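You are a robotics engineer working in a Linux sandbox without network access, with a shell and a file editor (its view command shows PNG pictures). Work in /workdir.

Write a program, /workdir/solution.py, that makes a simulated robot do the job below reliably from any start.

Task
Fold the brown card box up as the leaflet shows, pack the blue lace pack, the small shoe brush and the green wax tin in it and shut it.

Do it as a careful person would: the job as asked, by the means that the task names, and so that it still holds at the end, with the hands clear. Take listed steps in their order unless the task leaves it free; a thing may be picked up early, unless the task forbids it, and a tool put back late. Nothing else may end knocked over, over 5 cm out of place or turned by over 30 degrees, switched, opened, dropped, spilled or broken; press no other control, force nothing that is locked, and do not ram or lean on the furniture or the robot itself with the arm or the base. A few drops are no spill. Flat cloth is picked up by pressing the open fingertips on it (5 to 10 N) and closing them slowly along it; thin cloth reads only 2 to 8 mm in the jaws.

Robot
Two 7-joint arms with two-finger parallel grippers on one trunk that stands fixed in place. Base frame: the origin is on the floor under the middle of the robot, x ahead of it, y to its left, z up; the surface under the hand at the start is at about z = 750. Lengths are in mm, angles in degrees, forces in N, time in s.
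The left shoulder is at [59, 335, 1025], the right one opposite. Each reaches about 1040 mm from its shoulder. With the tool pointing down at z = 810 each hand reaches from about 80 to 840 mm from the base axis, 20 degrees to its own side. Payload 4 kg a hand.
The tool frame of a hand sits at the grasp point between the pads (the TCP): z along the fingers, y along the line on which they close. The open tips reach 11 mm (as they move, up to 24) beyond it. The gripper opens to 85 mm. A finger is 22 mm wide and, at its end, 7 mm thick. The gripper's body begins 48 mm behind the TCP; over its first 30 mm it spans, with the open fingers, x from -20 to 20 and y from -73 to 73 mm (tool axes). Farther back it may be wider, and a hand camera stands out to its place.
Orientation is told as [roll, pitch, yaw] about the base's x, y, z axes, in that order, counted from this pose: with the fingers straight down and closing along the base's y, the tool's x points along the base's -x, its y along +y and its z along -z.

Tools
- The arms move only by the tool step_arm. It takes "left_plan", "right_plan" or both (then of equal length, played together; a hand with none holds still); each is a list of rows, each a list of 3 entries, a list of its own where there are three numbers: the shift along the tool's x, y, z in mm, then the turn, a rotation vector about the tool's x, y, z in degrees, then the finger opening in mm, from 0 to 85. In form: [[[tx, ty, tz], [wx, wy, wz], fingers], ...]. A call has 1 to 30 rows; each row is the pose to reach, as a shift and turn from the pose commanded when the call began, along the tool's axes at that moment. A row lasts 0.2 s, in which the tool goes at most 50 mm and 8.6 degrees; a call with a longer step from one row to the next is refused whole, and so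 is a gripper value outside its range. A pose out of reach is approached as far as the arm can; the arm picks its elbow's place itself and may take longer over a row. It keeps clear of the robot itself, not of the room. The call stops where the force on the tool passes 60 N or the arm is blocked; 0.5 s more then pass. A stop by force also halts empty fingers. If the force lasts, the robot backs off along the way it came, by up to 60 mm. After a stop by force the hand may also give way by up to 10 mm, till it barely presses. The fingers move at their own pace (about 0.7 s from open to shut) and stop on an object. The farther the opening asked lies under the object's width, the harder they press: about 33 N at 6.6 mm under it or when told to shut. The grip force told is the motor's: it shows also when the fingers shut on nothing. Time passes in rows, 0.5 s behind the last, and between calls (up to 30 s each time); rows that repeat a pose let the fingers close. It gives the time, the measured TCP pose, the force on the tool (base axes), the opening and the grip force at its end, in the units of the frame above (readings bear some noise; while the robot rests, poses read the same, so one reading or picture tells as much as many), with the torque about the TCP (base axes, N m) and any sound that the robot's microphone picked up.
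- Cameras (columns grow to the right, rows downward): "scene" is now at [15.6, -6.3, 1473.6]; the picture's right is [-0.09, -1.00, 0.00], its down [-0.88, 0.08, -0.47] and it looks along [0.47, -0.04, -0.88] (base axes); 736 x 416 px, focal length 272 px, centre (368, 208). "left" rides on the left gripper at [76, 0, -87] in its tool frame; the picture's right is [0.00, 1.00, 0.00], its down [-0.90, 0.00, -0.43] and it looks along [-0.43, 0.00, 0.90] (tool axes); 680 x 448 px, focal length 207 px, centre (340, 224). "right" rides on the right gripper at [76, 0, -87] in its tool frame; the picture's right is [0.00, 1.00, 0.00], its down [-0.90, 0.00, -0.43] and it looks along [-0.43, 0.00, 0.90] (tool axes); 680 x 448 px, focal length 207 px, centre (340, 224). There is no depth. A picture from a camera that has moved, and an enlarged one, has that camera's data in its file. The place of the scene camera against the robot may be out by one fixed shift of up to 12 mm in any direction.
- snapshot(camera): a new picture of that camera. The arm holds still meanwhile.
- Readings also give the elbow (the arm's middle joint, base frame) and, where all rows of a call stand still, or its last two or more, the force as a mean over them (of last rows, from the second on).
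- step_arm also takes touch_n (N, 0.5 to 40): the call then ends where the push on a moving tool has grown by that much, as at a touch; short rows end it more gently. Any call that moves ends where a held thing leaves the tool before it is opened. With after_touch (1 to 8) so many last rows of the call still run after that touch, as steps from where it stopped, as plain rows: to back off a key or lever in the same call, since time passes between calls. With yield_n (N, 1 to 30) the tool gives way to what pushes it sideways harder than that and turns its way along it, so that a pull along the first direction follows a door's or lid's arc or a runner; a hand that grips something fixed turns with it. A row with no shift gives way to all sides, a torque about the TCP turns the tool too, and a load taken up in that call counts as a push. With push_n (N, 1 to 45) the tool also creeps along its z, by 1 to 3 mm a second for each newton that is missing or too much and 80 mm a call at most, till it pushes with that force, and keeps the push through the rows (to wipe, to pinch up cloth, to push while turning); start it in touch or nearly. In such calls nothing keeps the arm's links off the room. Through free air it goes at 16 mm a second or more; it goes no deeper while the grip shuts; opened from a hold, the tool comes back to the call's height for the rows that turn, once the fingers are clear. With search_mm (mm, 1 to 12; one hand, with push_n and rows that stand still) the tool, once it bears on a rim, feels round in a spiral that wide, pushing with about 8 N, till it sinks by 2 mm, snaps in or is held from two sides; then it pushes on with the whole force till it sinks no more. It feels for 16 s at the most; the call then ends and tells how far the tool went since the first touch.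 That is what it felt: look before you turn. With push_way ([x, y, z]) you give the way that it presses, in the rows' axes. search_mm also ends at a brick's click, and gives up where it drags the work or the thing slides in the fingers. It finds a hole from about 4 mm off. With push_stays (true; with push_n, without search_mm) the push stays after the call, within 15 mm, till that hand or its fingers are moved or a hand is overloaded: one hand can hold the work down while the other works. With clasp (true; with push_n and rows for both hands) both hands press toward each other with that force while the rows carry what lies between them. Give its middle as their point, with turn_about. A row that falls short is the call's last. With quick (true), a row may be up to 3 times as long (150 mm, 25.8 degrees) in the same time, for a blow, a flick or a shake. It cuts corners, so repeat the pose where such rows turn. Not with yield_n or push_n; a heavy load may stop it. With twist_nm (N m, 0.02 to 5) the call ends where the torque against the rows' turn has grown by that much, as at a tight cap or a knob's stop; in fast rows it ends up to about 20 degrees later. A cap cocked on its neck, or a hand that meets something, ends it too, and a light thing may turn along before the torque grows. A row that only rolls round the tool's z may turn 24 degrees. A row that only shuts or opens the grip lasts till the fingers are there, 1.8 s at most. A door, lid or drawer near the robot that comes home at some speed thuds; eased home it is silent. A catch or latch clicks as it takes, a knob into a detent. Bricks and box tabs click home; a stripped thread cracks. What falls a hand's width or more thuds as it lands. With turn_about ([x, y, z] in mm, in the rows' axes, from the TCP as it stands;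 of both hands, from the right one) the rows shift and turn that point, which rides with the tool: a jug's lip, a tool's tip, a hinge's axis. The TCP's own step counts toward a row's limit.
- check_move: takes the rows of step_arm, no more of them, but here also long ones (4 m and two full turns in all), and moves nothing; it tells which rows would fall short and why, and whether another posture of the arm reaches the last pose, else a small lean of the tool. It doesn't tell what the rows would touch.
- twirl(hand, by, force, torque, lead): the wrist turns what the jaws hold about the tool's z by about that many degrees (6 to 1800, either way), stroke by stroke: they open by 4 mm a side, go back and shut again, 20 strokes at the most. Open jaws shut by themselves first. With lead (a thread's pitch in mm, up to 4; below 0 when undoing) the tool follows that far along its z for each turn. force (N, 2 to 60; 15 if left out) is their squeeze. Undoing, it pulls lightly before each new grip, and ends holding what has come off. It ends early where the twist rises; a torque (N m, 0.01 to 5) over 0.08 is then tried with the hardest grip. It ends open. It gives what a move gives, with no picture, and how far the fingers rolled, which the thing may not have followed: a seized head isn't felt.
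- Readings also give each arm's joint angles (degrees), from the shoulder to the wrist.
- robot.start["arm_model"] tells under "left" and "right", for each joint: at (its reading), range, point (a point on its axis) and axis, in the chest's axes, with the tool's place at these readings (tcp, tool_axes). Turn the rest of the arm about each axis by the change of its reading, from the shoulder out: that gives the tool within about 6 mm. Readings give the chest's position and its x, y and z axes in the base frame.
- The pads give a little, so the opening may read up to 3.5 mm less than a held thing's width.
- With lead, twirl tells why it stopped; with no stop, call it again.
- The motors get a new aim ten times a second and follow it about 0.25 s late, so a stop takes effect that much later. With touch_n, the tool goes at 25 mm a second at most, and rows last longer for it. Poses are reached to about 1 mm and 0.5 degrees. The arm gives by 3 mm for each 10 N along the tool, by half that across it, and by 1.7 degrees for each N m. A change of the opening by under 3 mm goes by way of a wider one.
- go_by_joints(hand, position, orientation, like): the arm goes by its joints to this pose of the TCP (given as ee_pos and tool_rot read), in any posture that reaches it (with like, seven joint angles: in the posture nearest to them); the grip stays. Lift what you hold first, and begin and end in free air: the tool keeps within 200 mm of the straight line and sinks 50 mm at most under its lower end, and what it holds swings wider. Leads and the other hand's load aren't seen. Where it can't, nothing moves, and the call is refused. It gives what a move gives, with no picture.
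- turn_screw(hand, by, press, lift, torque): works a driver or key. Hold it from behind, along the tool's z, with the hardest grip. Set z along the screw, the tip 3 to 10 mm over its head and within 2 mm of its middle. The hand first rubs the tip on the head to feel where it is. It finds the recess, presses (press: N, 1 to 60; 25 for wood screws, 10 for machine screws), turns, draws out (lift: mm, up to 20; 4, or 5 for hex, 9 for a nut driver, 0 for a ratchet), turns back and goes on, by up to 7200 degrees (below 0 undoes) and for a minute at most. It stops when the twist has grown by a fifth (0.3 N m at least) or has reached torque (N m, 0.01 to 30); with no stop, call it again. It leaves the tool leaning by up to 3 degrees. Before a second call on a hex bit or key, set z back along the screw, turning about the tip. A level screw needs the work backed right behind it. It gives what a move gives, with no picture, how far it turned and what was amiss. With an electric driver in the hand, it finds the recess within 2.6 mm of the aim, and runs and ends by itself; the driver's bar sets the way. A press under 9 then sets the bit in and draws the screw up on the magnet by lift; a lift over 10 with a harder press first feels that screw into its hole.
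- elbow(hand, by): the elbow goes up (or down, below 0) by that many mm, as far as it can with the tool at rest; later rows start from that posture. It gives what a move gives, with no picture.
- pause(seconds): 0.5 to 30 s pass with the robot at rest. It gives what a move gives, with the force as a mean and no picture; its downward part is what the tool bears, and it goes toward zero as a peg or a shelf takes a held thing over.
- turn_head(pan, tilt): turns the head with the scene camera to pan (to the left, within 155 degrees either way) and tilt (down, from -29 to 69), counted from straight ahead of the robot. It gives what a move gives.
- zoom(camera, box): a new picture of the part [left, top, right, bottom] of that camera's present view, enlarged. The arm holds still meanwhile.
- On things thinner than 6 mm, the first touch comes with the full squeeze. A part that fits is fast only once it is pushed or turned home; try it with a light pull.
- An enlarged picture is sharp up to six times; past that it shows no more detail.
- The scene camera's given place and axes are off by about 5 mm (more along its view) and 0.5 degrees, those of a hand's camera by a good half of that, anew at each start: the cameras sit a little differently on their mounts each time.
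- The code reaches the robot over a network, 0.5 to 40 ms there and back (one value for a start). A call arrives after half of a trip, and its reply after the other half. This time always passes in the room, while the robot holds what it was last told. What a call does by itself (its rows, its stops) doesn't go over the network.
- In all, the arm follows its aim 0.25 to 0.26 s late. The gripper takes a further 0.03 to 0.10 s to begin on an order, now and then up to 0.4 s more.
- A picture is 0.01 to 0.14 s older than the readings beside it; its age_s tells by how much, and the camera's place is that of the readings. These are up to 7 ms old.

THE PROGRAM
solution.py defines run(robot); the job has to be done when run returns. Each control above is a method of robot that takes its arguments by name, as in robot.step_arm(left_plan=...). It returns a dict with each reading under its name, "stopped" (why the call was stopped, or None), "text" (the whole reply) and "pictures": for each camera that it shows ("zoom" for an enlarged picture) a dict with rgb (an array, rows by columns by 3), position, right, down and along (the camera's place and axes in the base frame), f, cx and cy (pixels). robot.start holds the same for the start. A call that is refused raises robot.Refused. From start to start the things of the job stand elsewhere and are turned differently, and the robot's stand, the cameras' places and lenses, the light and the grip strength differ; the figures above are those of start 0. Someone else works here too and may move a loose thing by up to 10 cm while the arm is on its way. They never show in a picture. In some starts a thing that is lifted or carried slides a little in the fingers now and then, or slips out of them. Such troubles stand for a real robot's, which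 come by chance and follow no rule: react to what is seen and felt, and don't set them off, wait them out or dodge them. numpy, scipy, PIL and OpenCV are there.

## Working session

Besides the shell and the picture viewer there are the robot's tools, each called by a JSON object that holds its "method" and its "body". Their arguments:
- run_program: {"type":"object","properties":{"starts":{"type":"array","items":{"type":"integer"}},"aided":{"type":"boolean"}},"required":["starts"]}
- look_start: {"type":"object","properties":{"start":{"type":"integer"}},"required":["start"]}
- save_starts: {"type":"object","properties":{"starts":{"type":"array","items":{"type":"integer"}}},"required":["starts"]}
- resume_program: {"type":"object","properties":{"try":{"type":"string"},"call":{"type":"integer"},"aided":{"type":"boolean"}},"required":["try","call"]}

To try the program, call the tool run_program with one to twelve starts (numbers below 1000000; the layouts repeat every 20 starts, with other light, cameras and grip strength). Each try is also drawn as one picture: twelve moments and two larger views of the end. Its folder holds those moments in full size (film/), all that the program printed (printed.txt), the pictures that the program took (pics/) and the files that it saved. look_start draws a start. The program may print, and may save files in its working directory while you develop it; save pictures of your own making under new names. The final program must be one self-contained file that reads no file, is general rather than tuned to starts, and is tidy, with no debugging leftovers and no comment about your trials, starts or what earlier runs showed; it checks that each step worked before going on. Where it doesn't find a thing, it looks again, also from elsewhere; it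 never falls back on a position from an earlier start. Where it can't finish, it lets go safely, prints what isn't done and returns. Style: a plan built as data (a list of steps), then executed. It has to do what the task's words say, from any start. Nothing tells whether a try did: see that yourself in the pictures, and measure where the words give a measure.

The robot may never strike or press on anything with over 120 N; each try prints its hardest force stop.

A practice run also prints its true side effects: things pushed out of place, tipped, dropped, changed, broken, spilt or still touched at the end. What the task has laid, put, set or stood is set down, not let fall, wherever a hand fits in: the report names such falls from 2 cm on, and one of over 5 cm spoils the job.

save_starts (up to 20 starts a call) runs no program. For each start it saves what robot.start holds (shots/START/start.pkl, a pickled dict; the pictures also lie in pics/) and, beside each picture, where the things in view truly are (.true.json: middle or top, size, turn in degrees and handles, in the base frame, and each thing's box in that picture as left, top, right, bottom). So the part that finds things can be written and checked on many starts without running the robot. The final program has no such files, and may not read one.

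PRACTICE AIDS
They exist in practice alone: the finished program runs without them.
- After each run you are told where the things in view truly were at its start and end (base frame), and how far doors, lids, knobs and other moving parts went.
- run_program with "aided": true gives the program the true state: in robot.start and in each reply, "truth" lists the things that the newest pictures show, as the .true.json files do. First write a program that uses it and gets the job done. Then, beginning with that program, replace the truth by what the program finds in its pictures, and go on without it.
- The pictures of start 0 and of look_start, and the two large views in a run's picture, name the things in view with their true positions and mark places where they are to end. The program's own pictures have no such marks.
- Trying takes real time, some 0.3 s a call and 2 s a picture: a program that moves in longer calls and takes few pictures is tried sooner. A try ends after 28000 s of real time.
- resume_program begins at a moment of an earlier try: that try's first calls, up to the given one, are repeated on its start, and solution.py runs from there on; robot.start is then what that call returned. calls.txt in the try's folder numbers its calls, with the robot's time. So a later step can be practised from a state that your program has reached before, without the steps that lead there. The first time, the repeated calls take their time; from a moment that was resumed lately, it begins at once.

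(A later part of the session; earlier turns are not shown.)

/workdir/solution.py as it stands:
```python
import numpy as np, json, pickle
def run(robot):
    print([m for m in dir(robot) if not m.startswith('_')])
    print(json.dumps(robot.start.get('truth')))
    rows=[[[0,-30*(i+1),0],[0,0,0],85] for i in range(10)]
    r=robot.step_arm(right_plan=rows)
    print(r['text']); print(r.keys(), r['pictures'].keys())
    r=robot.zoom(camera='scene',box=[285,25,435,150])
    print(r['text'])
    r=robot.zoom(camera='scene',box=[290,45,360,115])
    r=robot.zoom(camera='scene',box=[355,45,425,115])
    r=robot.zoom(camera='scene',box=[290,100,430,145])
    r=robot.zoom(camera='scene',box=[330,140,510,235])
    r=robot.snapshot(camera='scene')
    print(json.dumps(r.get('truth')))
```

{"method": "run_program", "body": {"starts": [0], "aided": true}}

```text
start 0: the program ran to its end; ended at 3 s after 7 calls; force stops 0; side effects: none; picture: runs/002_start0/film.png
truly, at the start (base frame, mm): brown card box middle [478.0, -141.0, 751.0], turned 169.0 degrees; blue lace pack middle [572.0, 273.0, 759.0], turned 110.0 degrees; brown card box inside top [478.0, -143.0, 753.0], turned 169.0 degrees; small shoe brush middle [479.0, 139.0, 760.0], turned -42.0 degrees; green wax tin middle [315.0, 201.0, 760.0], turned 30.0 degrees; brown card box back wall middle [460.0, -240.0, 751.0], turned to -0.0 degrees (shut 90.0, open 0.0); brown card box left side middle [587.0, -162.0, 751.0], turned to 0.0 degrees (shut 90.0, open 0.0); brown card box left back ear middle [568.0, -260.0, 751.0], turned to 0.0 degrees (shut 90.0, open 0.0); brown card box front wall middle [497.0, -42.0, 751.0], turned to -0.0 degrees (shut 90.0, open 0.0); brown card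 box right side middle [370.0, -120.0, 751.0], turned to 0.0 degrees (shut 90.0, open 0.0); brown card box left front ear middle [606.0, -61.0, 751.0], turned to -0.0 degrees (shut 90.0, open 0.0); brown card box lid middle [442.0, -334.0, 751.0], turned to 0.0 degrees (shut 90.0, open 0.0); brown card box right back ear middle [351.0, -219.0, 751.0], turned to 0.0 degrees (shut 90.0, open 0.0); brown card box left lid wing middle [540.0, -355.0, 751.0], turned to 0.0 degrees (shut 90.0, open 0.0); brown card box wall top middle [502.0, -15.0, 751.0], turned to -0.0 degrees (shut 90.0, open 0.0); brown card box inner wall middle [507.0, 11.0, 751.0], turned to 0.0 degrees (shut 90.0, open 0.0)
truly, at the end (base frame, mm): brown card box middle [478.0, -141.0, 751.0], turned 169.0 degrees; blue lace pack middle [572.0, 273.0, 759.0], turned 110.0 degrees; brown card box inside top [478.0, -143.0, 753.0], turned 169.0 degrees; small shoe brush middle [479.0, 139.0, 760.0], turned -42.0 degrees; green wax tin middle [315.0, 201.0, 760.0], turned 30.0 degrees; brown card box lid flap middle [425.0, -423.0, 751.0], turned to 0.0 degrees (shut 90.0, open 0.0); brown card box left lid wing middle [540.0, -355.0, 751.0], turned to 0.0 degrees (shut 90.0, open 0.0); brown card box lid middle [442.0, -334.0, 751.0], turned to 0.0 degrees (shut 90.0, open 0.0); brown card box left back ear middle [568.0, -260.0, 751.0], turned to 0.0 degrees (shut 90.0, open 0.0); brown card box right lid wing middle [343.0, -318.0, 751.0], turned to 0.0 degrees (shut 90.0, open 0.0); brown card box inner wall middle [507.0, 11.0, 751.0], turned to 0.0 degrees (shut 90.0, open 0.0); brass lace tip middle [348.0, -685.0, 753.0], turned -90.0 degrees; brown card box back wall middle [460.0, -240.0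, 751.0], turned to -0.0 degrees (shut 90.0, open 0.0); brown card box wall top middle [502.0, -15.0, 751.0], turned to -0.0 degrees (shut 90.0, open 0.0); brown card box right front ear middle [389.0, -20.0, 751.0], turned to -0.0 degrees (shut 90.0, open 0.0); brown card box front wall middle [497.0, -42.0, 751.0], turned to -0.0 degrees (shut 90.0, open 0.0)
truly, parts that move: brown card box back wall turns from 90 (shut) to 0 (open) degrees: -0 at the start, -0 to -0 on the way, -0 at the end; brown card box left side turns from 90 (shut) to 0 (open) degrees: 0 at the start, 0 to 0 on the way, 0 at the end; brown card box left back ear turns from 90 (shut) to 0 (open) degrees: 0 at the start, 0 to 0 on the way, 0 at the end; brown card box front wall turns from 90 (shut) to 0 (open) degrees: -0 at the start, -0 to -0 on the way, -0 at the end; brown card box right side turns from 90 (shut) to 0 (open) degrees: 0 at the start, 0 to 0 on the way, 0 at the end; brown card box left front ear turns from 90 (shut) to 0 (open) degrees: -0 at the start, -0 to -0 on the way, -0 at the end; brown card box lid turns from 90 (shut) to 0 (open) degrees: 0 at the start, 0 to 0 on the way, 0 at the end; brown card box right back ear turns from 90 (shut) to 0 (open) degrees: 0 at the start, 0 to 0 on the way, 0 at the end
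0, 771.0]}, {"name": "green wax tin", "centre": [315.0, 201.0, 760.0], "size": [52.0, 52.0, 20.0], "yaw": 30.0, "tilt": 0, "foot_top_z": [750.0, 770.0]}, {"name": "brown card box lid flap", "centre": [425.0, -423.0, 751.0], "handles": [[423.0, -435.0, 751.0]], "moves": "turns", "axis": [-0.98, 0.19, 0.0], "pivot": [429.0, -404.0, 751.0], "now": 0.0, "shut_open": [90.0, 0.0]}, {"name": "brown card box left lid wing", "centre": [540.0, -355.0, 751.0], "handles": [[551.0, -369.0, 751.0]], "moves": "turns", "axis": [-0.19, -0.98, 0.0], "pivot": [522.0, -349.0, 751.0], "now": 0.0, "shut_open": [90.0, 0.0]}, {"name": "brown card box lid", "centre": [442.0, -334.0, 751.0], "moves": "turns", "axis": [-0.98, 0.19, 0.0], "pivot": [455.0, -263.0, 751.0], "now": 0.0, "shut_open": [90.0, 0.0]}, {"name": "brown card box left back ear", "centre": [568.0, -260.0, 751.0], "handles": [[555.0, -278.0, 751.0]], "moves": "turns", "axis": [-0.98, 0.19, 0.0], "pivot": [574.0, -234.0, 751.0], "now": 0.0, "shut_open": [90.0, 0.0]}, {"name": "brown card box right lid wing", "centre": [343.0, -318.0, 751.0], "handles": [[327.0, -327.0, 751.0]], "moves": "turns", "axis": [0.19, 0.98, 0.0], "pivot": [361.0, -319.0, 751.0], "now": 0.0, "shut_open": [90.0, 0.0]}, {"name": "brown card box inner wall", "centre": [507.0, 11.0, 751.0], "handles": [[510.0, 27.0, 751.0]], "moves": "turns", "axis": [0.98, -0.19, 0.0], "pivot": [503.0, -12.0, 751.0], "now": 0.0, "shut_open": [90.0, 0.0]}, {"name": "brown card box back wall", "centre": [460.0, -240.0, 751.0], "moves": "turns", "axis": [-0.98, 0.19, 0.0], "pivot": [464.0, -216.0, 751.0], "now": -0.0, "shut_open": [90.0, 0.0]}, {"name": "brown card box wall top", "centre": [502.0, -15.0, 751.0], "moves": "turns", "axis": [0.98, -0.19, 0.0], "pivot": [501.0, -19.0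, 751.0], "now": -0.0, "shut_open": [90.0, 0.0]}, {"name": "brown card box right front ear", "centre": [389.0, -20.0, 751.0], "handles": [[397.0, 2.0, 751.0]], "moves": "turns", "axis": [0.98, -0.19, 0.0], "pivot": [383.0, -48.0, 751.0], "now": -0.0, "shut_open": [90.0, 0.0]}, {"name": "brown card box front wall", "centre": [497.0, -42.0, 751.0], "moves": "turns", "axis": [0.98, -0.19, 0.0], "pivot": [493.0, -66.0, 751.0], "now": -0.0, "shut_open": [90.0, 0.0]}, {"name": "brown card box right back ear", "centre": [351.0, -219.0, 751.0], "handles": [[352.0, -240.0, 751.0]], "moves": "turns", "axis": [-0.98, 0.19, 0.0], "pivot": [355.0, -192.0, 751.0], "now": 0.0, "shut_open": [90.0, 0.0]}]
```

```bash
cd /workdir; ls -R runs; cat runs/002_start0/calls.txt; cut -c1-600 runs/002_start0/printed.txt; python3 -c "
from PIL import Image; import glob
for f in sorted(glob.glob('runs/002_start0/pics/*.png')): print(f,Image.open(f).size)"
```

```text
runs:
002_start0

runs/002_start0:
calls.txt
film
film.png
pics
printed.txt
solution.py

runs/002_start0/film:
00_0s.png
01_0s.png
02_0s.png
03_3s.png
04_3s.png
05_3s.png
06_3s.png
07_3s.png
08_3s.png
09_3s.png
10_3s.png
11_3s.png

runs/002_start0/pics:
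000_left.json
000_left.png
000_right.json
000_right.png
000_scene.json
000_scene.png
002_zoom.json
002_zoom.png
003_zoom.json
003_zoom.png
004_zoom.json
004_zoom.png
005_zoom.json
005_zoom.png
006_zoom.json
006_zoom.png
007_scene.json
007_scene.png
1 2.5 s step_arm
2 2.5 s zoom
3 2.6 s zoom
4 2.6 s zoom
5 2.6 s zoom
6 2.6 s zoom
7 2.6 s snapshot
['Refused', 'start']
[{"name": "brown card box", "centre": [478.0, -141.0, 751.0], "size": [173.0, 153.0, 3.0], "yaw": 169.0, "tilt": 0, "foot_top_z": [750.0, 753.0]}, {"name": "blue lace pack", "centre": [572.0, 273.0, 759.0], "size": [80.0, 40.0, 19.0], "yaw": 110.0, "tilt": 0, "foot_top_z": [750.0, 769.0]}, {"name": "brown card box inside", "top": [478.0, -143.0, 753.0], "size": [146.0, 116.0], "yaw": 169.0}, {"name": "small shoe brush", "centre": [479.0, 139.0, 760.0], "size": [85.0, 28.0, 21.0], "yaw": -42.0, "tilt": 0, "foot_top_z": [750.0, 771.0]}, {"name": "green wax tin", "centre": [315.0, 201.0, 760.0], 
time: 2.5
left_ee_pos: [471.2, 270.2, 1001.8]
left_tool_rot: [0.0, 0.0, 0.0]
left_wrist_force: [0.2, 0.7, -0.1]
left_moment: [-0.01, 0.01, 0.05]
left_width: 85.2
left_grasp_force: 0.0
left_joint angles: [-9.9, 19.0, -24.3, 93.9, 8.3, 68.9, 163.8]
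left_elbow: [194.9, 357.5, 1424.9]
right_ee_pos: [510.1, -489.0, 1012.8]
right_tool_rot: [0.2, -0.1, 0.0]
right_wrist_force: [-0.5, -0.4, 0.7]
right_moment: [-0.04, 0.0, 0.01]
right_width: 85.1
right_grasp_force: 0.1
right_joint angles: [-54.8, 38.7, -65.2, 79.8, 34.7, 83.0, 170.6]
right_elbow: [203.5, -547.3, 1359.0]
right joints allow a turn about the tool's z of: [360.0, -30.0]
chest position: [-0.0, 0.0, 1024.8]
chest axes: [[1.0, -0.0001, 0.0], [0.0001, 1.0, -0.0001], [0.0, 0.0001, 1.0]]
head pan, tilt: [-5.0, 61.8]
dict_keys(['stopped', 'text', 'time', 'left_ee_pos', 'left_tool_rot', 'left_wrist_force', 'left_moment', 'left_width', 'left_grasp_force', 'left_joint angles', 'left_elbow', 'right_ee_pos', 'right_tool_rot', 'right_wrist_force', 'right_moment', 'right_width', 'right_grasp_force', 'right_joint angles', 'right_elbow', "right joints allow a turn about the tool's z of", 'chest position', 'chest axes', 'head pan, tilt', 'truth', 'pictures']) dict_keys([])
3.33 times; it has an f, cx and cy of its own
[{"name": "brown card box", "centre": [478.0, -141.0, 751.0], "size": [173.0, 153.0, 3.0], "yaw": 169.0, "tilt": 0, "foot_top_z": [750.0, 753.0]}, {"name": "blue lace pack", "centre": [572.0, 273.0, 759.0], "size": [80.0, 40.0, 19.0], "yaw": 110.0, "tilt": 0, "foot_top_z": [750.0, 769.0]}, {"name": "brown card box inside", "top": [478.0, -143.0, 753.0], "size": [146.0, 116.0], "yaw": 169.0}, {"name": "small shoe brush", "centre": [479.0, 139.0, 760.0], "size": [85.0, 28.0, 21.0], "yaw": -42.0, "tilt": 0, "foot_top_z": [750.0, 771.0]}, {"name": "green wax tin", "centre": [315.0, 201.0, 760.0], 
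runs/002_start0/pics/000_left.png (680, 448)
runs/002_start0/pics/000_right.png (680, 448)
runs/002_start0/pics/000_scene.png (736, 416)
runs/002_start0/pics/002_zoom.png (736, 416)
runs/002_start0/pics/003_zoom.png (736, 416)
runs/002_start0/pics/004_zoom.png (736, 416)
runs/002_start0/pics/005_zoom.png (736, 416)
runs/002_start0/pics/006_zoom.png (736, 416)
runs/002_start0/pics/007_scene.png (736, 416)
```

```bash
cd /workdir; python3 -c "
from PIL import Image
ims=[Image.open(f'runs/002_start0/pics/00{i}_zoom.png') for i in (3,4,5,6)]
W=Image.new('RGB',(736*2,416*2))
for i,m in enumerate(ims): W.paste(m,((i%2)*736,(i//2)*416))
W.save('tmp/a.png')"
```

```text
(no output)
```

View /workdir/tmp/a.png

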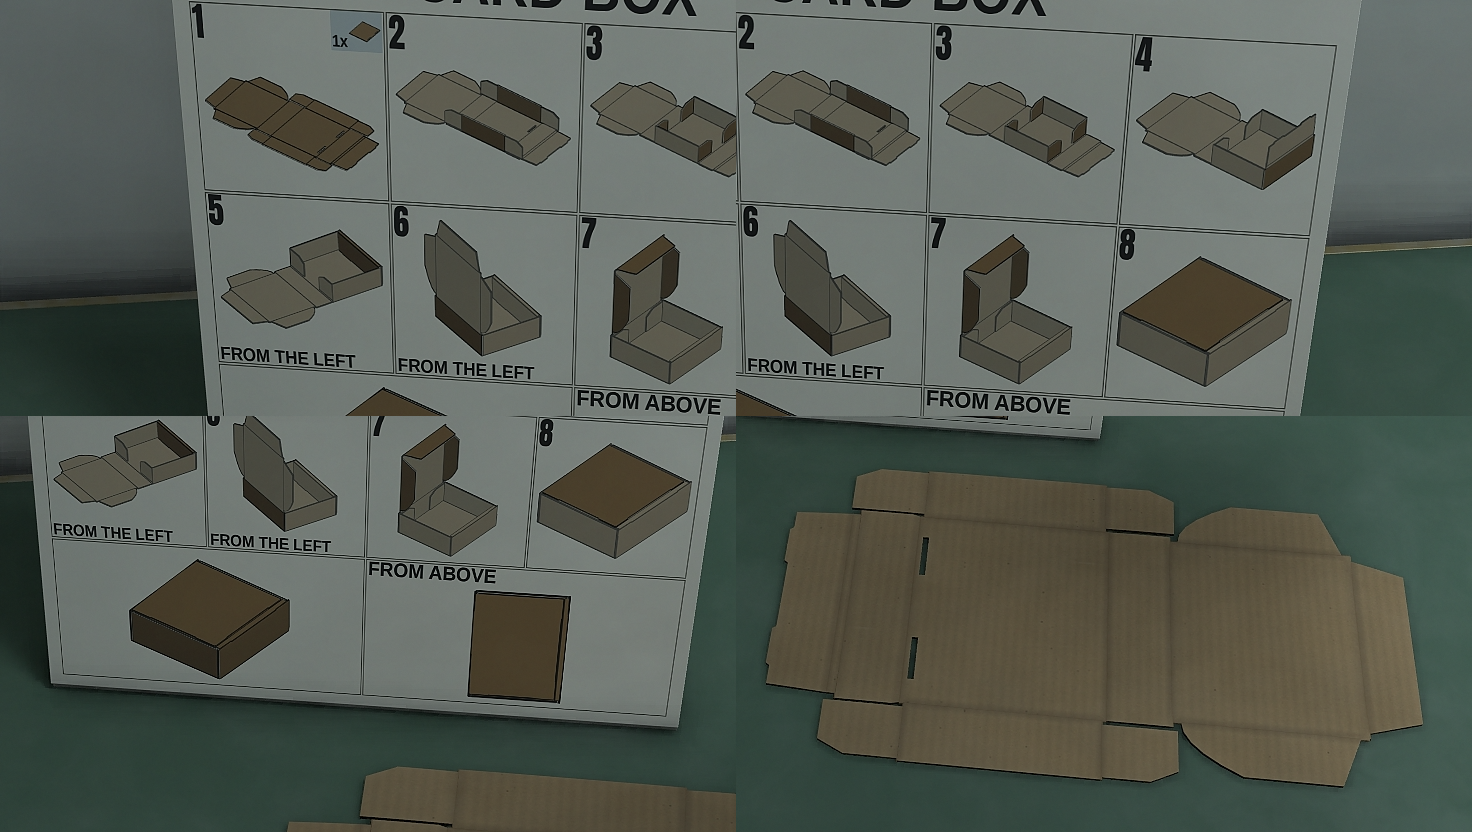

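```bash
mkdir -p /workdir/dev; cd /workdir/dev; cat > lib.py <<'E'
import numpy as np, json, pickle, math
from scipy.spatial.transform import Rotation as Rot
R0=np.diag([-1.,1.,-1.])
_log=open('log.txt','w')
def log(*a):
    print(*a,file=_log,flush=True)
def V(*a): return np.array(a,float)
def unit(v): v=np.asarray(v,float); return v/np.linalg.norm(v)
def rot(axis,deg): return Rot.from_rotvec(unit(axis)*math.radians(deg)).as_matrix()
def rpy2R(rpy): return Rot.from_euler('xyz',rpy,degrees=True).as_matrix()@R0
def R2rpy(R): return Rot.from_matrix(R@R0.T).as_euler('xyz',degrees=True)
def ori(yaw=0,lean=0,toward=0):
    "hand turned by yaw, its body leaning by lean toward the bearing toward"
    t=math.radians(toward)
    return rot((-math.sin(t),math.cos(t),0),lean)@rot((0,0,1),yaw)@R0
def reach(w): return 11+math.sqrt(57.5**2-(37-(85-w)/2)**2)-44
def f1(v): return '['+' '.join('%.1f'%x for x in v)+']'
SHORT={'back wall':'BW','left side':'SF','right side':'SN','left back ear':'EbF','right back ear':'EbN','left front ear':'EfF','right front ear':'EfN','front wall':'FW','wall top':'WT','inner wall':'IW','lid':'LID','lid flap':'FL','left lid wing':'WF','right lid wing':'WN'}
class Rig:
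    def __init__(s,robot):
        s.robot=robot; s.r=robot.start; s.cmd={}; s.w={}; s.T={}; s.n=0
        for h in ('left','right'):
            s.sync(h); s.w[h]=min(85,s.r[h+'_width'])
        s.take(s.r)
        s.O=V(0,0,0); s.Q=np.eye(3)
    def take(s,r):
        s.r=r
        s.fresh={t['name']:t for t in r.get('truth',[])}
        s.T.update(s.fresh)
        if r.get('stopped'): log('   stopped:',r['stopped'])
        for l in r['text'].split('\n'):
            if 'sound' in l or 'heard' in l: log('   ',l)
        return r
    def call(s,name,**k):
        s.n+=1
        r=getattr(s.robot,name)(**k)
        if 'left_ee_pos' in r: s.take(r)
        elif 'truth' in r:
            s.fresh={t['name']:t for t in r['truth']}; s.T.update(s.fresh)
        return r
    def meas(s,h): return V(*s.r[h+'_ee_pos']),rpy2R(s.r[h+'_tool_rot'])
    def sync(s,h): s.cmd[h]=s.meas(h)
    def frame_truth(s):
        t=s.T['brown card box']; s.O=V(t['centre'][0],t['centre'][1],750)
        P=[(s.T['brown card box '+n]['pivot'],s.T['brown card box '+n]['axis']) for n in ('front wall','back wall') if 'brown card box '+n in s.fresh]
        s.yaw=(t['yaw']-180+180)%360-180; s.Q=rot((0,0,1),s.yaw)
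    def tip(s,h,measured=True):
        p,R=s.meas(h) if measured else s.cmd[h]
        return s.Q.T@(p+R[:,2]*24.2-s.O)
    def force(s,h): return s.Q.T@V(*s.r[h+'_wrist_force'])
    def state(s,tag=''):
        a=' '.join('%s=%.0f'%(v,s.fresh['brown card box '+k]['now']) for k,v in SHORT.items() if 'brown card box '+k in s.fresh and abs(s.fresh['brown card box '+k]['now'])>0.6)
        b=s.fresh.get('brown card box')
        bs='' if not b else 'box%s y%.0f t%.0f'%(f1(s.Q.T@(V(*b['centre'])-s.O)),(b['yaw']-180-s.yaw+180)%360-180,b['tilt'])
        log('#%d %s t=%.1f L%s F%s w%.0f R%s F%s w%.0f | %s | %s'%(s.n,tag,s.r['time'],f1(s.tip('left')),f1(s.force('left')),s.r['left_width'],f1(s.tip('right')),f1(s.force('right')),s.r['right_width'],a,bs))
    def pose(s,tip,R,w=None,at=(0,0,24.2)):
        "box-frame place of the tool point at -> base pose"
        Rb=s.Q@R
        return (s.O+s.Q@V(*tip)-Rb@V(*at),Rb,w)
    def dense(s,h,way,step,turn):
        p,R=s.cmd[h]; w=s.w[h]; out=[]
        for (p1,R1,w1) in way:
            w1=w if w1 is None else w1
            rv=Rot.from_matrix(R.T@R1).as_rotvec()
            a,b=p+R[:,2]*24.2,p1+R1[:,2]*24.2
            n=max(1,math.ceil(np.linalg.norm(p1-p)/step-1e-6),math.ceil(np.degrees(np.linalg.norm(rv))/turn-1e-6))
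            for i in range(1,n+1):
                Ri=R@Rot.from_rotvec(rv*i/n).as_matrix()
                out.append((a+(b-a)*i/n-Ri[:,2]*24.2,Ri,w1))
            p,R,w=p1,R1,w1
        return out
    def go(s,left=None,right=None,step=35,turn=8,hold=0,**kw):
        P={h:s.dense(h,way if isinstance(way,list) else [way],step,turn) for h,way in (('left',left),('right',right)) if way is not None}
        n=max(len(v) for v in P.values())+hold
        for v in P.values(): v+= [v[-1]]*(n-len(v))
        for k in range(0,n,30):
            a={}
            for h,v in P.items():
                p0,Rc=s.cmd[h]
                a[h+'_plan']=[[(Rc.T@(p-p0)).tolist(),np.degrees(Rot.from_matrix(Rc.T@R).as_rotvec()).tolist(),float(w)] for p,R,w in v[k:k+30]]
            r=s.call('step_arm',**a,**kw)
            for h,v in P.items():
                p,R,w=v[k:k+30][-1]; s.cmd[h]=(p,R); s.w[h]=w
                if r.get('stopped') or 'push_n' in kw or 'yield_n' in kw: s.sync(h)
                elif np.linalg.norm(s.meas(h)[0]-p)>6: log('   !! off',h,f1(s.meas(h)[0]-p),r['text'][:200].replace('\n',';') if 0 else '')
            if r.get('stopped'): break
        return r
    def shot(s,cam='scene'):
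        return s.call('snapshot',camera=cam)['pictures'][cam]
    def view(s,at=(0,0,20),size=200,cam='scene'):
        "zoom on a box-frame point"
        c=s.cams[cam] if cam=='scene' and hasattr(s,'cams') else s.shot(cam)
        if cam=='scene': s.cams={'scene':c}
        d=s.O+s.Q@V(*at)-c['position']; z=d@c['along']
        u,v=c['cx']+c['f']*(d@c['right'])/z,c['cy']+c['f']*(d@c['down'])/z
        H,W=c['rgb'].shape[:2]; hh=c['f']*size/z/2; hw=hh*W/H
        box=[int(max(0,u-hw)),int(max(0,v-hh)),int(min(W,u+hw)),int(min(H,v+hh))]
        return s.call('zoom',camera=cam,box=box)['pictures']['zoom']
E
cat > mk.sh <<'E'
#!/bin/bash
cd /workdir/dev; cat lib.py "$@" > ../solution.py; python3 -m py_compile ../solution.py && echo ok
E
chmod +x mk.sh
cat > e1.py <<'E'
def run(robot):
    g=Rig(robot); g.frame_truth(); g.state('start')
    g.go(right=g.pose((0,-110,170),ori(0,25,0),0),left=g.pose((0,250,250),ori(10),0))
    g.shot('right')
    for box in ([60,20,400,244],[280,20,620,244],[60,130,400,354],[280,130,620,354]): g.call('zoom',camera='right',box=box)
    g.go(right=g.pose((-160,-60,60),ori(-90,0,0),0),left=g.pose((0,50,30),ori(90,30,90),0))
    g.state('pre'); log(g.r['text'])
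    r=g.go(left=g.pose((0,50,-5),ori(90,30,90)),touch_n=5,step=3); g.state('Ltouch'); log(r['text'])
    r=g.go(left=g.cmd['left']+(0,),hold=3,push_n=15,push_stays=True,push_way=(g.cmd['left'][1].T@V(0,0,-1)).tolist()); g.state('Lpush'); log(r['text'])
    g.go(right=g.pose((-160,-40,10),ori(-90)))
    g.go(right=g.pose((-160,-40,-5),ori(-90)),touch_n=3,step=2); g.state('Rtouch')
    z0=g.tip('right')[2]
    for z in (z0+0.5,z0+1,z0+1.5):
        g.go(right=g.pose((-160,-40,z),ori(-90)),hold=2); g.state('R up')
    for a in np.arange(-147,-138.9,1):
        g.go(right=g.pose((a,-40,z0+1.0),ori(-90)),hold=2); g.state('R in')
    g.view((-50,0,20),300)
    for th in (3,6,10,15,20,30,40,50,60,70):
        t=math.radians(th); rr=46
        g.go(right=g.pose((-86.5-rr*math.cos(t)-7.3,-40,z0+1+rr*math.sin(t)*0.9),ori(-90)),hold=2); g.state('arc%d'%th)
    g.view((-50,0,20),300)
    g.go(right=g.pose((-170,-40,40),ori(-90)),hold=2); g.state('away')
    g.call('pause',seconds=10); g.state('10s')
E
./mk.sh e1.py
```

```text
ok
```

{"method": "run_program", "body": {"starts": [0], "aided": true}}

```text
start 0: the program ran to its end; ended at 48 s after 38 calls; force stops 0; side effects: kit box is still touched; picture: runs/003_start0/film.png
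truly, at the start (base frame, mm): brown card box middle [478.0, -141.0, 751.0], turned 169.0 degrees; blue lace pack middle [572.0, 273.0, 759.0], turned 110.0 degrees; brown card box inside top [478.0, -143.0, 753.0], turned 169.0 degrees; small shoe brush middle [479.0, 139.0, 760.0], turned -42.0 degrees; green wax tin middle [315.0, 201.0, 760.0], turned 30.0 degrees; brown card box back wall middle [460.0, -240.0, 751.0], turned to -0.0 degrees (shut 90.0, open 0.0); brown card box left side middle [587.0, -162.0, 751.0], turned to 0.0 degrees (shut 90.0, open 0.0); brown card box left back ear middle [568.0, -260.0, 751.0], turned to 0.0 degrees (shut 90.0, open 0.0); brown card box front wall middle [497.0, -42.0, 751.0], turned to -0.0 degrees (shut 90.0, open 0.0); brown card box right side middle [370.0, -120.0, 751.0], turned to 0.0 degrees (shut 90.0, open 0.0); brown card box left front ear middle [606.0, -61.0, 751.0], turned to -0.0 degrees (shut 90.0, open 0.0); brown card box lid middle [442.0, -334.0, 751.0], turned to 0.0 degrees (shut 90.0, open 0.0); brown card box right back ear middle [351.0, -219.0, 751.0], turned to 0.0 degrees (shut 90.0, open 0.0); brown card box left lid wing middle [540.0, -355.0, 751.0], turned to 0.0 degrees (shut 90.0, open 0.0); brown card box wall top middle [502.0, -15.0, 751.0], turned to -0.0 degrees (shut 90.0, open 0.0); brown card box inner wall middle [507.0, 11.0, 751.0], turned to 0.0 degrees (shut 90.0, open 0.0)
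truly, at the end (base frame, mm): brown card box middle [479.0, -142.0, 751.0], turned 169.0 degrees; blue lace pack middle [572.0, 273.0, 759.0], turned 110.0 degrees; brown card box inside top [479.0, -144.0, 753.0], turned 169.0 degrees; small shoe brush middle [479.0, 139.0, 760.0], turned -42.0 degrees; green wax tin middle [315.0, 201.0, 760.0], turned 30.0 degrees; brown card box front wall middle [498.0, -43.0, 751.0], turned to 0.0 degrees (shut 90.0, open 0.0); brown card box wall top middle [503.0, -16.0, 752.0], turned to -0.0 degrees (shut 90.0, open 0.0); brown card box right side middle [370.0, -121.0, 751.0], turned to 0.0 degrees (shut 90.0, open 0.0); brown card box inner wall middle [508.0, 10.0, 752.0], turned to -0.0 degrees (shut 90.0, open 0.0); brown card box right back ear middle [352.0, -220.0, 752.0], turned to 0.0 degrees (shut 90.0, open 0.0); brown card box left front ear middle [607.0, -62.0, 752.0], turned to 0.0 degrees (shut 90.0, open 0.0); brown card box right front ear middle [390.0, -21.0, 752.0], turned to 0.0 degrees (shut 90.0, open 0.0); brown card box left side middle [588.0, -163.0, 751.0], turned to 0.0 degrees (shut 90.0, open 0.0); brown card box back wall middle [460.0, -241.0, 751.0], turned to 0.0 degrees (shut 90.0, open 0.0); brown card box right lid wing middle [343.0, -319.0, 751.0], turned to 0.0 degrees (shut 90.0, open 0.0); brown card box left back ear middle [569.0, -261.0, 752.0], turned to 0.0 degrees (shut 90.0, open 0.0)
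truly, parts that move: brown card box back wall turns from 90 (shut) to 0 (open) degrees: -0 at the start, -0 to -0 on the way, 0 at the end; brown card box left side turns from 90 (shut) to 0 (open) degrees: 0 at the start, 0 to 0 on the way, 0 at the end; brown card box left back ear turns from 90 (shut) to 0 (open) degrees: 0 at the start, 0 to 0 on the way, 0 at the end; brown card box front wall turns from 90 (shut) to 0 (open) degrees: -0 at the start, -0 to -0 on the way, 0 at the end; brown card box right side turns from 90 (shut) to 0 (open) degrees: 0 at the start, 0 to 0 on the way, 0 at the end; brown card box left front ear turns from 90 (shut) to 0 (open) degrees: -0 at the start, -0 to -0 on the way, 0 at the end; brown card box lid turns from 90 (shut) to 0 (open) degrees: 0 at the start, 0 to 0 on the way, 0 at the end; brown card box right back ear turns from 90 (shut) to 0 (open) degrees: 0 at the start, 0 to 0 on the way, 0 at the end
```

```bash
cd /workdir/runs/003_start0; ls . pics | tr '\n' ' '; grep -v -E '^(left_|right_|chest|head|time)' log.txt
```

```text
.: calls.txt film film.png log.txt pics printed.txt solution.py  pics: 000_left.json 000_left.png 000_right.json 000_right.png 000_scene.json 000_scene.png 002_right.json 002_right.png 003_zoom.json 003_zoom.png 004_zoom.json 004_zoom.png 005_zoom.json 005_zoom.png 006_zoom.json 006_zoom.png 028_scene.json 028_scene.png 029_zoom.json 029_zoom.png 042_zoom.json 042_zoom.png #0 start t=0.0 L[-85.1 402.2 227.6] F[-0.4 0.4 -0.3] w85 R[39.9 -40.9 238.7] F[-0.1 0.8 0.6] w85 |  | box[0.0 0.0 1.0] y0 t0
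#7 pre t=4.9 L[-0.0 51.0 30.8] F[-0.6 -0.1 0.3] w0 R[-159.4 -60.7 59.2] F[0.4 -1.1 0.0] w0 |  | box[0.0 0.0 1.0] y0 t0
left joints allow a turn about the tool's z of: [150.0, -290.0]
right joints allow a turn about the tool's z of: [300.0, -210.0]
   stopped: stopped in row 10 (left hand): the force on the tool changed by as much as was asked; the commanded pose now lies on the row's line, as far along as the tool got
#8 Ltouch t=7.5 L[0.3 50.0 8.1] F[0.8 0.1 1.8] w0 R[-159.4 -60.3 59.2] F[0.1 -0.2 0.1] w0 |  | box[0.0 0.0 1.0] y0 t0
left joints allow a turn about the tool's z of: [150.0, -300.0]
stopped in row 10 (left hand): the force on the tool changed by as much as was asked; the commanded pose now lies on the row's line, as far along as the tool got
#9 Lpush t=8.8 L[0.7 49.6 7.6] F[-4.2 3.7 15.7] w0 R[-159.6 -60.2 59.3] F[-0.5 -0.6 -0.6] w0 |  | box[1.0 0.2 1.0] y0 t0
left joints allow a turn about the tool's z of: [150.0, -300.0]
   stopped: stopped in row 7 (right hand): the force on the tool changed by as much as was asked; the commanded pose now lies on the row's line, as far along as the tool got
#11 Rtouch t=11.7 L[0.7 49.5 7.6] F[-5.2 3.7 15.8] w0 R[-160.2 -40.4 -0.2] F[0.5 -0.3 -0.4] w0 |  | box[1.0 0.2 1.0] y0 t0
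#12 R up t=12.8 L[0.8 49.5 7.6] F[-4.6 3.5 15.5] w0 R[-159.7 -39.3 -0.2] F[0.7 0.2 -0.2] w0 |  | box[1.0 0.2 1.0] y0 t0
#13 R up t=13.9 L[0.8 49.5 7.6] F[-4.5 4.5 15.1] w0 R[-159.9 -39.3 1.0] F[-0.3 0.0 0.6] w0 |  | box[1.0 0.2 1.0] y0 t0
#14 R up t=15.1 L[0.8 49.6 7.5] F[-3.4 3.8 15.1] w0 R[-159.9 -39.3 0.9] F[-0.5 -0.5 0.3] w0 |  | box[1.0 0.2 1.0] y0 t0
#15 R in t=16.2 L[0.8 49.6 7.5] F[-3.5 3.3 14.7] w0 R[-146.5 -39.5 0.0] F[0.1 -0.7 0.0] w0 |  | box[1.2 -0.8 1.0] y0 t0
#16 R in t=17.3 L[0.9 49.6 7.5] F[-3.2 2.4 15.4] w0 R[-145.6 -39.1 0.5] F[-0.9 0.0 0.6] w0 |  | box[1.2 -0.8 1.0] y0 t0
#17 R in t=18.4 L[0.9 49.5 7.5] F[-3.5 2.7 15.4] w0 R[-144.4 -39.4 0.6] F[1.0 0.2 -0.2] w0 |  | box[1.2 -0.8 1.0] y0 t0
#18 R in t=19.5 L[0.9 49.5 7.5] F[-4.2 2.6 15.8] w0 R[-144.0 -39.3 0.7] F[-0.2 -1.0 0.3] w0 |  | box[1.2 -0.8 1.0] y0 t0
#19 R in t=20.6 L[0.9 49.5 7.5] F[-4.6 2.9 14.8] w0 R[-142.2 -39.1 1.0] F[0.1 -0.5 0.4] w0 |  | box[1.2 -0.8 1.0] y0 t0
#20 R in t=21.8 L[1.0 49.5 7.5] F[-4.1 2.6 14.2] w0 R[-141.5 -39.3 0.0] F[-0.0 -0.5 -0.1] w0 |  | box[1.2 -0.8 1.0] y0 t0
#21 R in t=22.9 L[1.0 49.4 7.5] F[-3.4 3.0 15.0] w0 R[-140.6 -39.0 0.6] F[-0.2 0.5 -0.2] w0 |  | box[1.2 -0.8 1.0] y0 t0
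#22 R in t=24.0 L[1.0 49.4 7.5] F[-3.5 3.3 14.8] w0 R[-140.0 -38.9 0.8] F[-0.3 -0.5 0.1] w0 |  | box[1.2 -0.8 1.0] y0 t0
#23 R in t=25.1 L[1.0 49.4 7.5] F[-3.3 1.6 14.9] w0 R[-139.4 -38.9 1.1] F[0.2 -0.7 0.6] w0 |  | box[1.2 -0.8 1.0] y0 t0
#26 arc3 t=26.3 L[1.1 49.3 7.5] F[-3.9 2.9 14.9] w0 R[-139.2 -38.8 3.2] F[1.1 -0.6 -0.2] w0 |  | box[1.2 -0.8 1.0] y0 t0
#27 arc6 t=27.4 L[1.2 49.3 7.5] F[-3.5 2.4 14.1] w0 R[-139.6 -39.6 5.2] F[1.3 0.3 -0.3] w0 |  | box[1.2 -0.8 1.0] y0 t0
#28 arc10 t=28.5 L[1.2 49.3 7.5] F[-3.8 3.1 14.4] w0 R[-139.0 -39.4 8.2] F[0.5 -0.6 -0.3] w0 |  | box[1.2 -0.8 1.0] y0 t0
#29 arc15 t=29.6 L[1.2 49.3 7.6] F[-3.9 3.0 14.9] w0 R[-138.0 -39.4 11.4] F[-0.1 1.2 -0.3] w0 |  | box[1.2 -0.8 1.0] y0 t0
#30 arc20 t=30.8 L[1.2 49.3 7.6] F[-3.6 2.4 14.7] w0 R[-136.7 -39.6 14.8] F[0.0 -0.6 0.5] w0 |  | box[1.2 -0.8 1.0] y0 t0
#31 arc30 t=31.9 L[1.2 49.2 7.6] F[-3.0 3.0 15.6] w0 R[-133.3 -39.0 21.9] F[-0.6 -0.1 0.7] w0 |  | box[1.2 -0.8 1.0] y0 t0
#32 arc40 t=33.0 L[1.3 49.2 7.6] F[-3.3 2.4 13.7] w0 R[-128.8 -38.8 27.5] F[0.2 0.0 0.4] w0 |  | box[1.2 -0.8 1.0] y0 t0
#33 arc50 t=34.1 L[1.3 49.2 7.6] F[-2.4 2.2 15.7] w0 R[-123.3 -39.6 32.1] F[0.5 -1.2 0.5] w0 |  | box[1.2 -0.8 1.0] y0 t0
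#34 arc60 t=35.2 L[1.3 49.2 7.6] F[-2.9 2.5 15.0] w0 R[-115.9 -39.5 36.5] F[0.5 -0.0 0.2] w0 |  | box[1.2 -0.8 1.0] y0 t0
#35 arc70 t=36.4 L[1.3 49.1 7.6] F[-3.0 1.9 14.2] w0 R[-108.8 -39.8 39.3] F[1.0 -0.2 1.2] w0 |  | box[1.2 -0.8 1.0] y0 t0
#37 away t=37.7 L[1.3 49.1 7.6] F[-2.9 1.8 14.6] w0 R[-169.9 -38.9 39.9] F[1.0 0.6 0.0] w0 |  | box[1.2 -0.8 1.0] y0 t0
#38 10s t=48.2 L[1.4 49.1 7.6] F[-1.7 1.2 15.9] w0 R[-170.0 -38.9 39.8] F[-0.2 0.4 -0.6] w0 |  | box[1.2 -0.8 1.0] y0 t0
```

View /workdir/runs/003_start0/film.png

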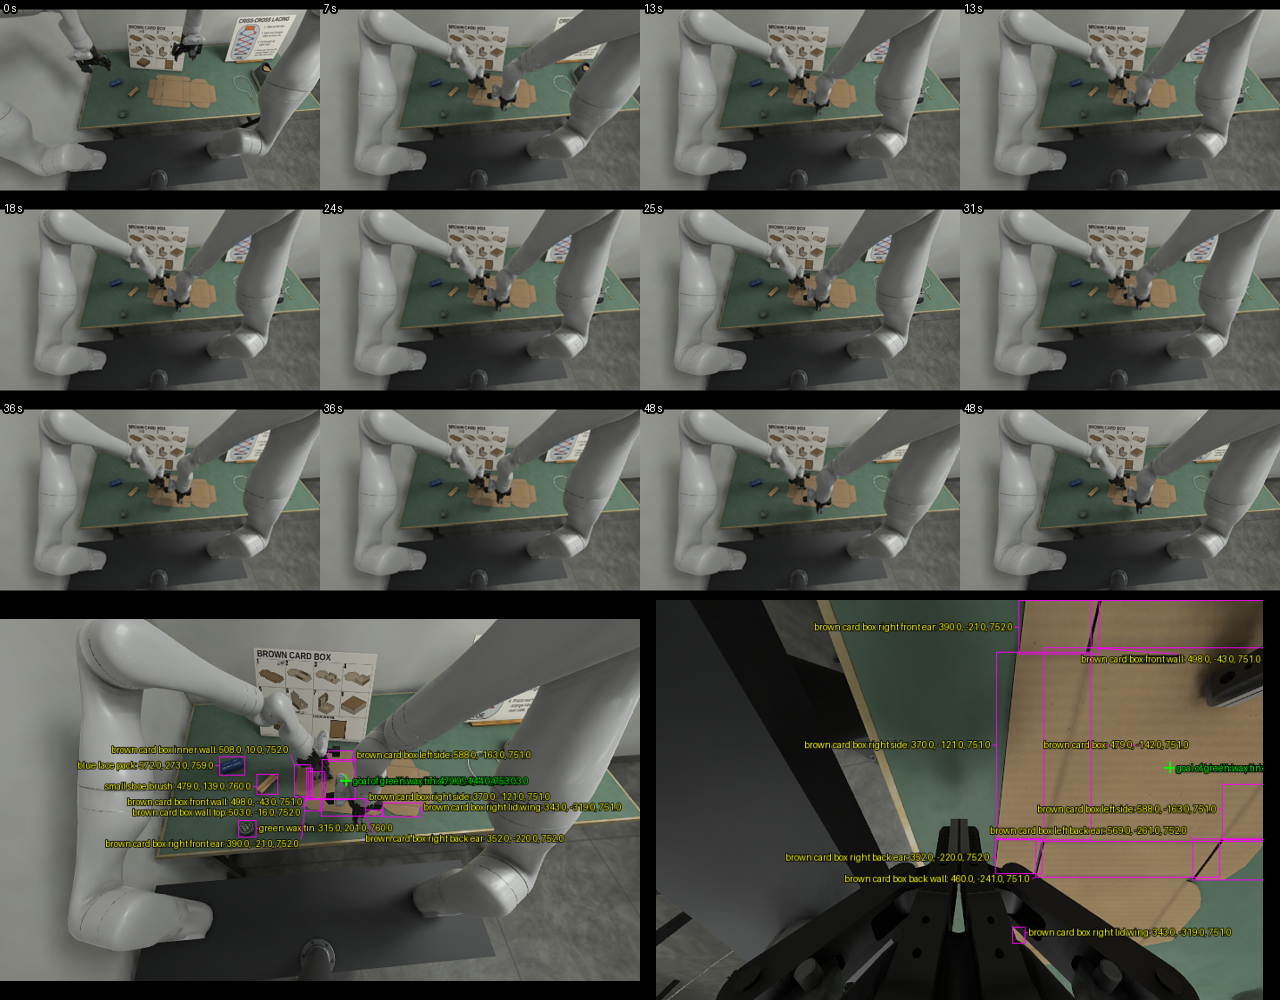

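```bash
cd /workdir/dev; cat > vis.py <<'E'
import numpy as np, json, cv2, math, glob
from PIL import Image, ImageDraw
def load(f):
    c=json.load(open(f[:-4]+'.json')); c={k:(np.array(v) if isinstance(v,list) else v) for k,v in c.items()}
    c['rgb']=np.array(Image.open(f).convert('RGB')); return c
def proj(c,P):
    d=P-c['position']; z=d@c['along']
    return c['cx']+c['f']*(d@c['right'])/z,c['cy']+c['f']*(d@c['down'])/z
def rect(c,O,yaw,ar,br,s,z=753):
    "rows: a descending, cols: b descending"
    a=np.arange(ar[1],ar[0],-1/s); b=np.arange(br[1],br[0],-1/s)
    B,A=np.meshgrid(b,a); t=math.radians(yaw)
    P=np.stack([O[0]+A*math.cos(t)-B*math.sin(t),O[1]+A*math.sin(t)+B*math.cos(t),np.full_like(A,z)],-1)
    u,v=proj(c,P)
    return cv2.remap(c['rgb'],(u-.5).astype('f4'),(v-.5).astype('f4'),cv2.INTER_LINEAR)
def montage(fs,out,cols=2,size=None):
    ims=[Image.open(f).convert('RGB') for f in fs]
    w,h=size or (max(i.size[0] for i in ims),max(i.size[1] for i in ims))
    W=Image.new('RGB',(w*cols,h*((len(ims)+cols-1)//cols)))
    for i,m in enumerate(ims):
        m.thumbnail((w,h),Image.LANCZOS); ImageDraw.Draw(m).text((3,3),fs[i].split('/')[-1],fill=(255,255,0)); W.paste(m,((i%cols)*w,(i//cols)*h))
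    W.save(out)
E
python3 - <<'E'
import sys; sys.path.insert(0,'/workdir/dev')
from vis import *
acc=None
for i in (2,3,4,5,6):
    c=load(glob.glob(f'/workdir/runs/003_start0/pics/00{i}_*.png')[0])
    im=rect(c,(478.3,-141.2),-11,(-150,150),(-320,200),3)
    m=rect({**c,'rgb':np.full_like(c['rgb'],255)},(478.3,-141.2),-11,(-150,150),(-320,200),3)[...,0]==255
    if acc is None: acc=im
    else: acc[m]=im[m]
acc=np.clip(acc*1.4,0,255).astype('u1')
I=Image.fromarray(acc); d=ImageDraw.Draw(I)
for b in range(-300,201,50): d.line([((200-b)*3,0),((200-b)*3,12)],fill='yellow'); d.text(((200-b)*3+2,12),str(b),fill='yellow')
for a in range(-150,151,50): d.line([(0,(150-a)*3),(12,(150-a)*3)],fill='yellow'); d.text((14,(150-a)*3),str(a),fill='yellow')
I.save('/workdir/tmp/a.png'); np.save('/workdir/tmp/rect.npy',acc)
E
```

```text
(no output)
```

View /workdir/tmp/a.png

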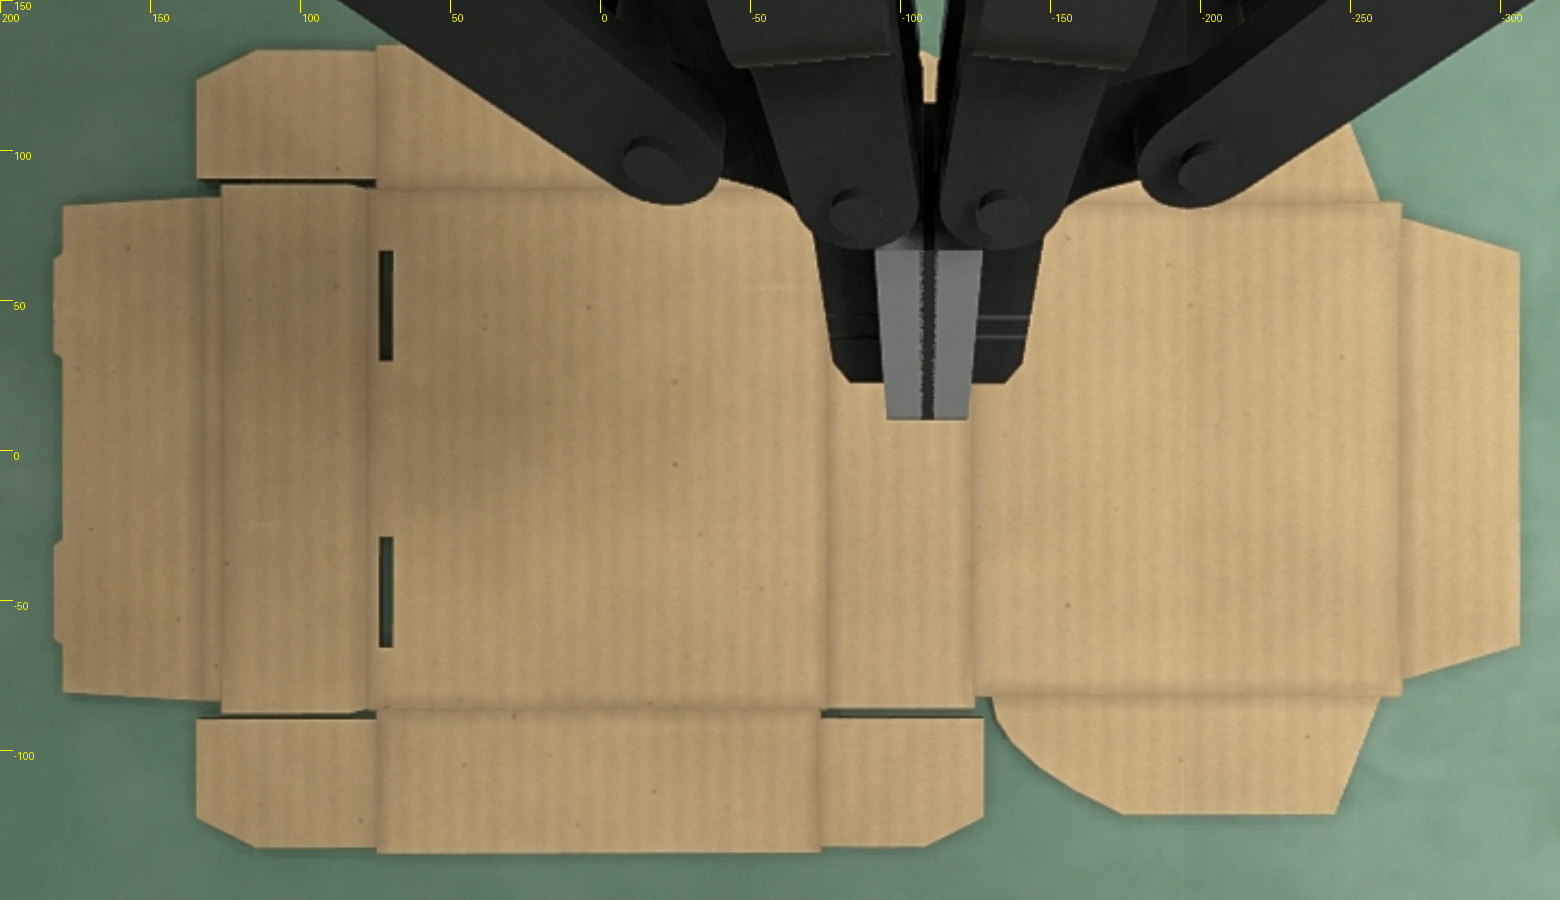

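```bash
cd /workdir/dev; sed -i "s/log('   stopped:',r\['stopped'\])/log('   stopped:',r['stopped'][:75])/" lib.py; cat > e1.py <<'E'
def run(robot):
    g=Rig(robot); g.frame_truth(); g.state('start')
    g.go(right=g.pose((-160,-60,150),ori(-90,0,0),0),left=g.pose((0,150,150),ori(90,30,90),0))
    g.go(right=g.pose((-160,-40,15),ori(-90,0,0),0),left=g.pose((0,50,15),ori(90,30,90),0))
    r=g.go(left=g.pose((0,50,-5),ori(90,30,90)),touch_n=5,step=3); g.state('Ltouch')
    r=g.go(left=g.cmd['left']+(0,),hold=3,push_n=25,push_stays=True,push_way=(g.cmd['left'][1].T@V(0,0,-1)).tolist()); g.state('Lpush')
    g.go(right=g.pose((-146,-40,-5),ori(-90)),touch_n=3,step=2); g.state('Rtouch')
    z0=g.tip('right')[2]
    for a in np.arange(-141,-136.9,1):
        g.go(right=g.pose((a,-40,z0+0.7),ori(-90)),hold=2); g.state('R in')
    for th in (3,6,10,15,20,30,40,50,60,70,80):
        t=math.radians(th); rr=44
        g.go(right=g.pose((-86.5-rr*math.cos(t)-6.5,-40,z0+.7+rr*math.sin(t)*0.9),ori(-90)),hold=2); g.state('arc%d'%th)
    g.view((-50,0,20),300)
    g.go(right=g.pose((-170,-40,60),ori(-90)),hold=2); g.state('away')
    g.call('pause',seconds=10); g.state('10s')
E
./mk.sh e1.py
```

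```text
ok
```

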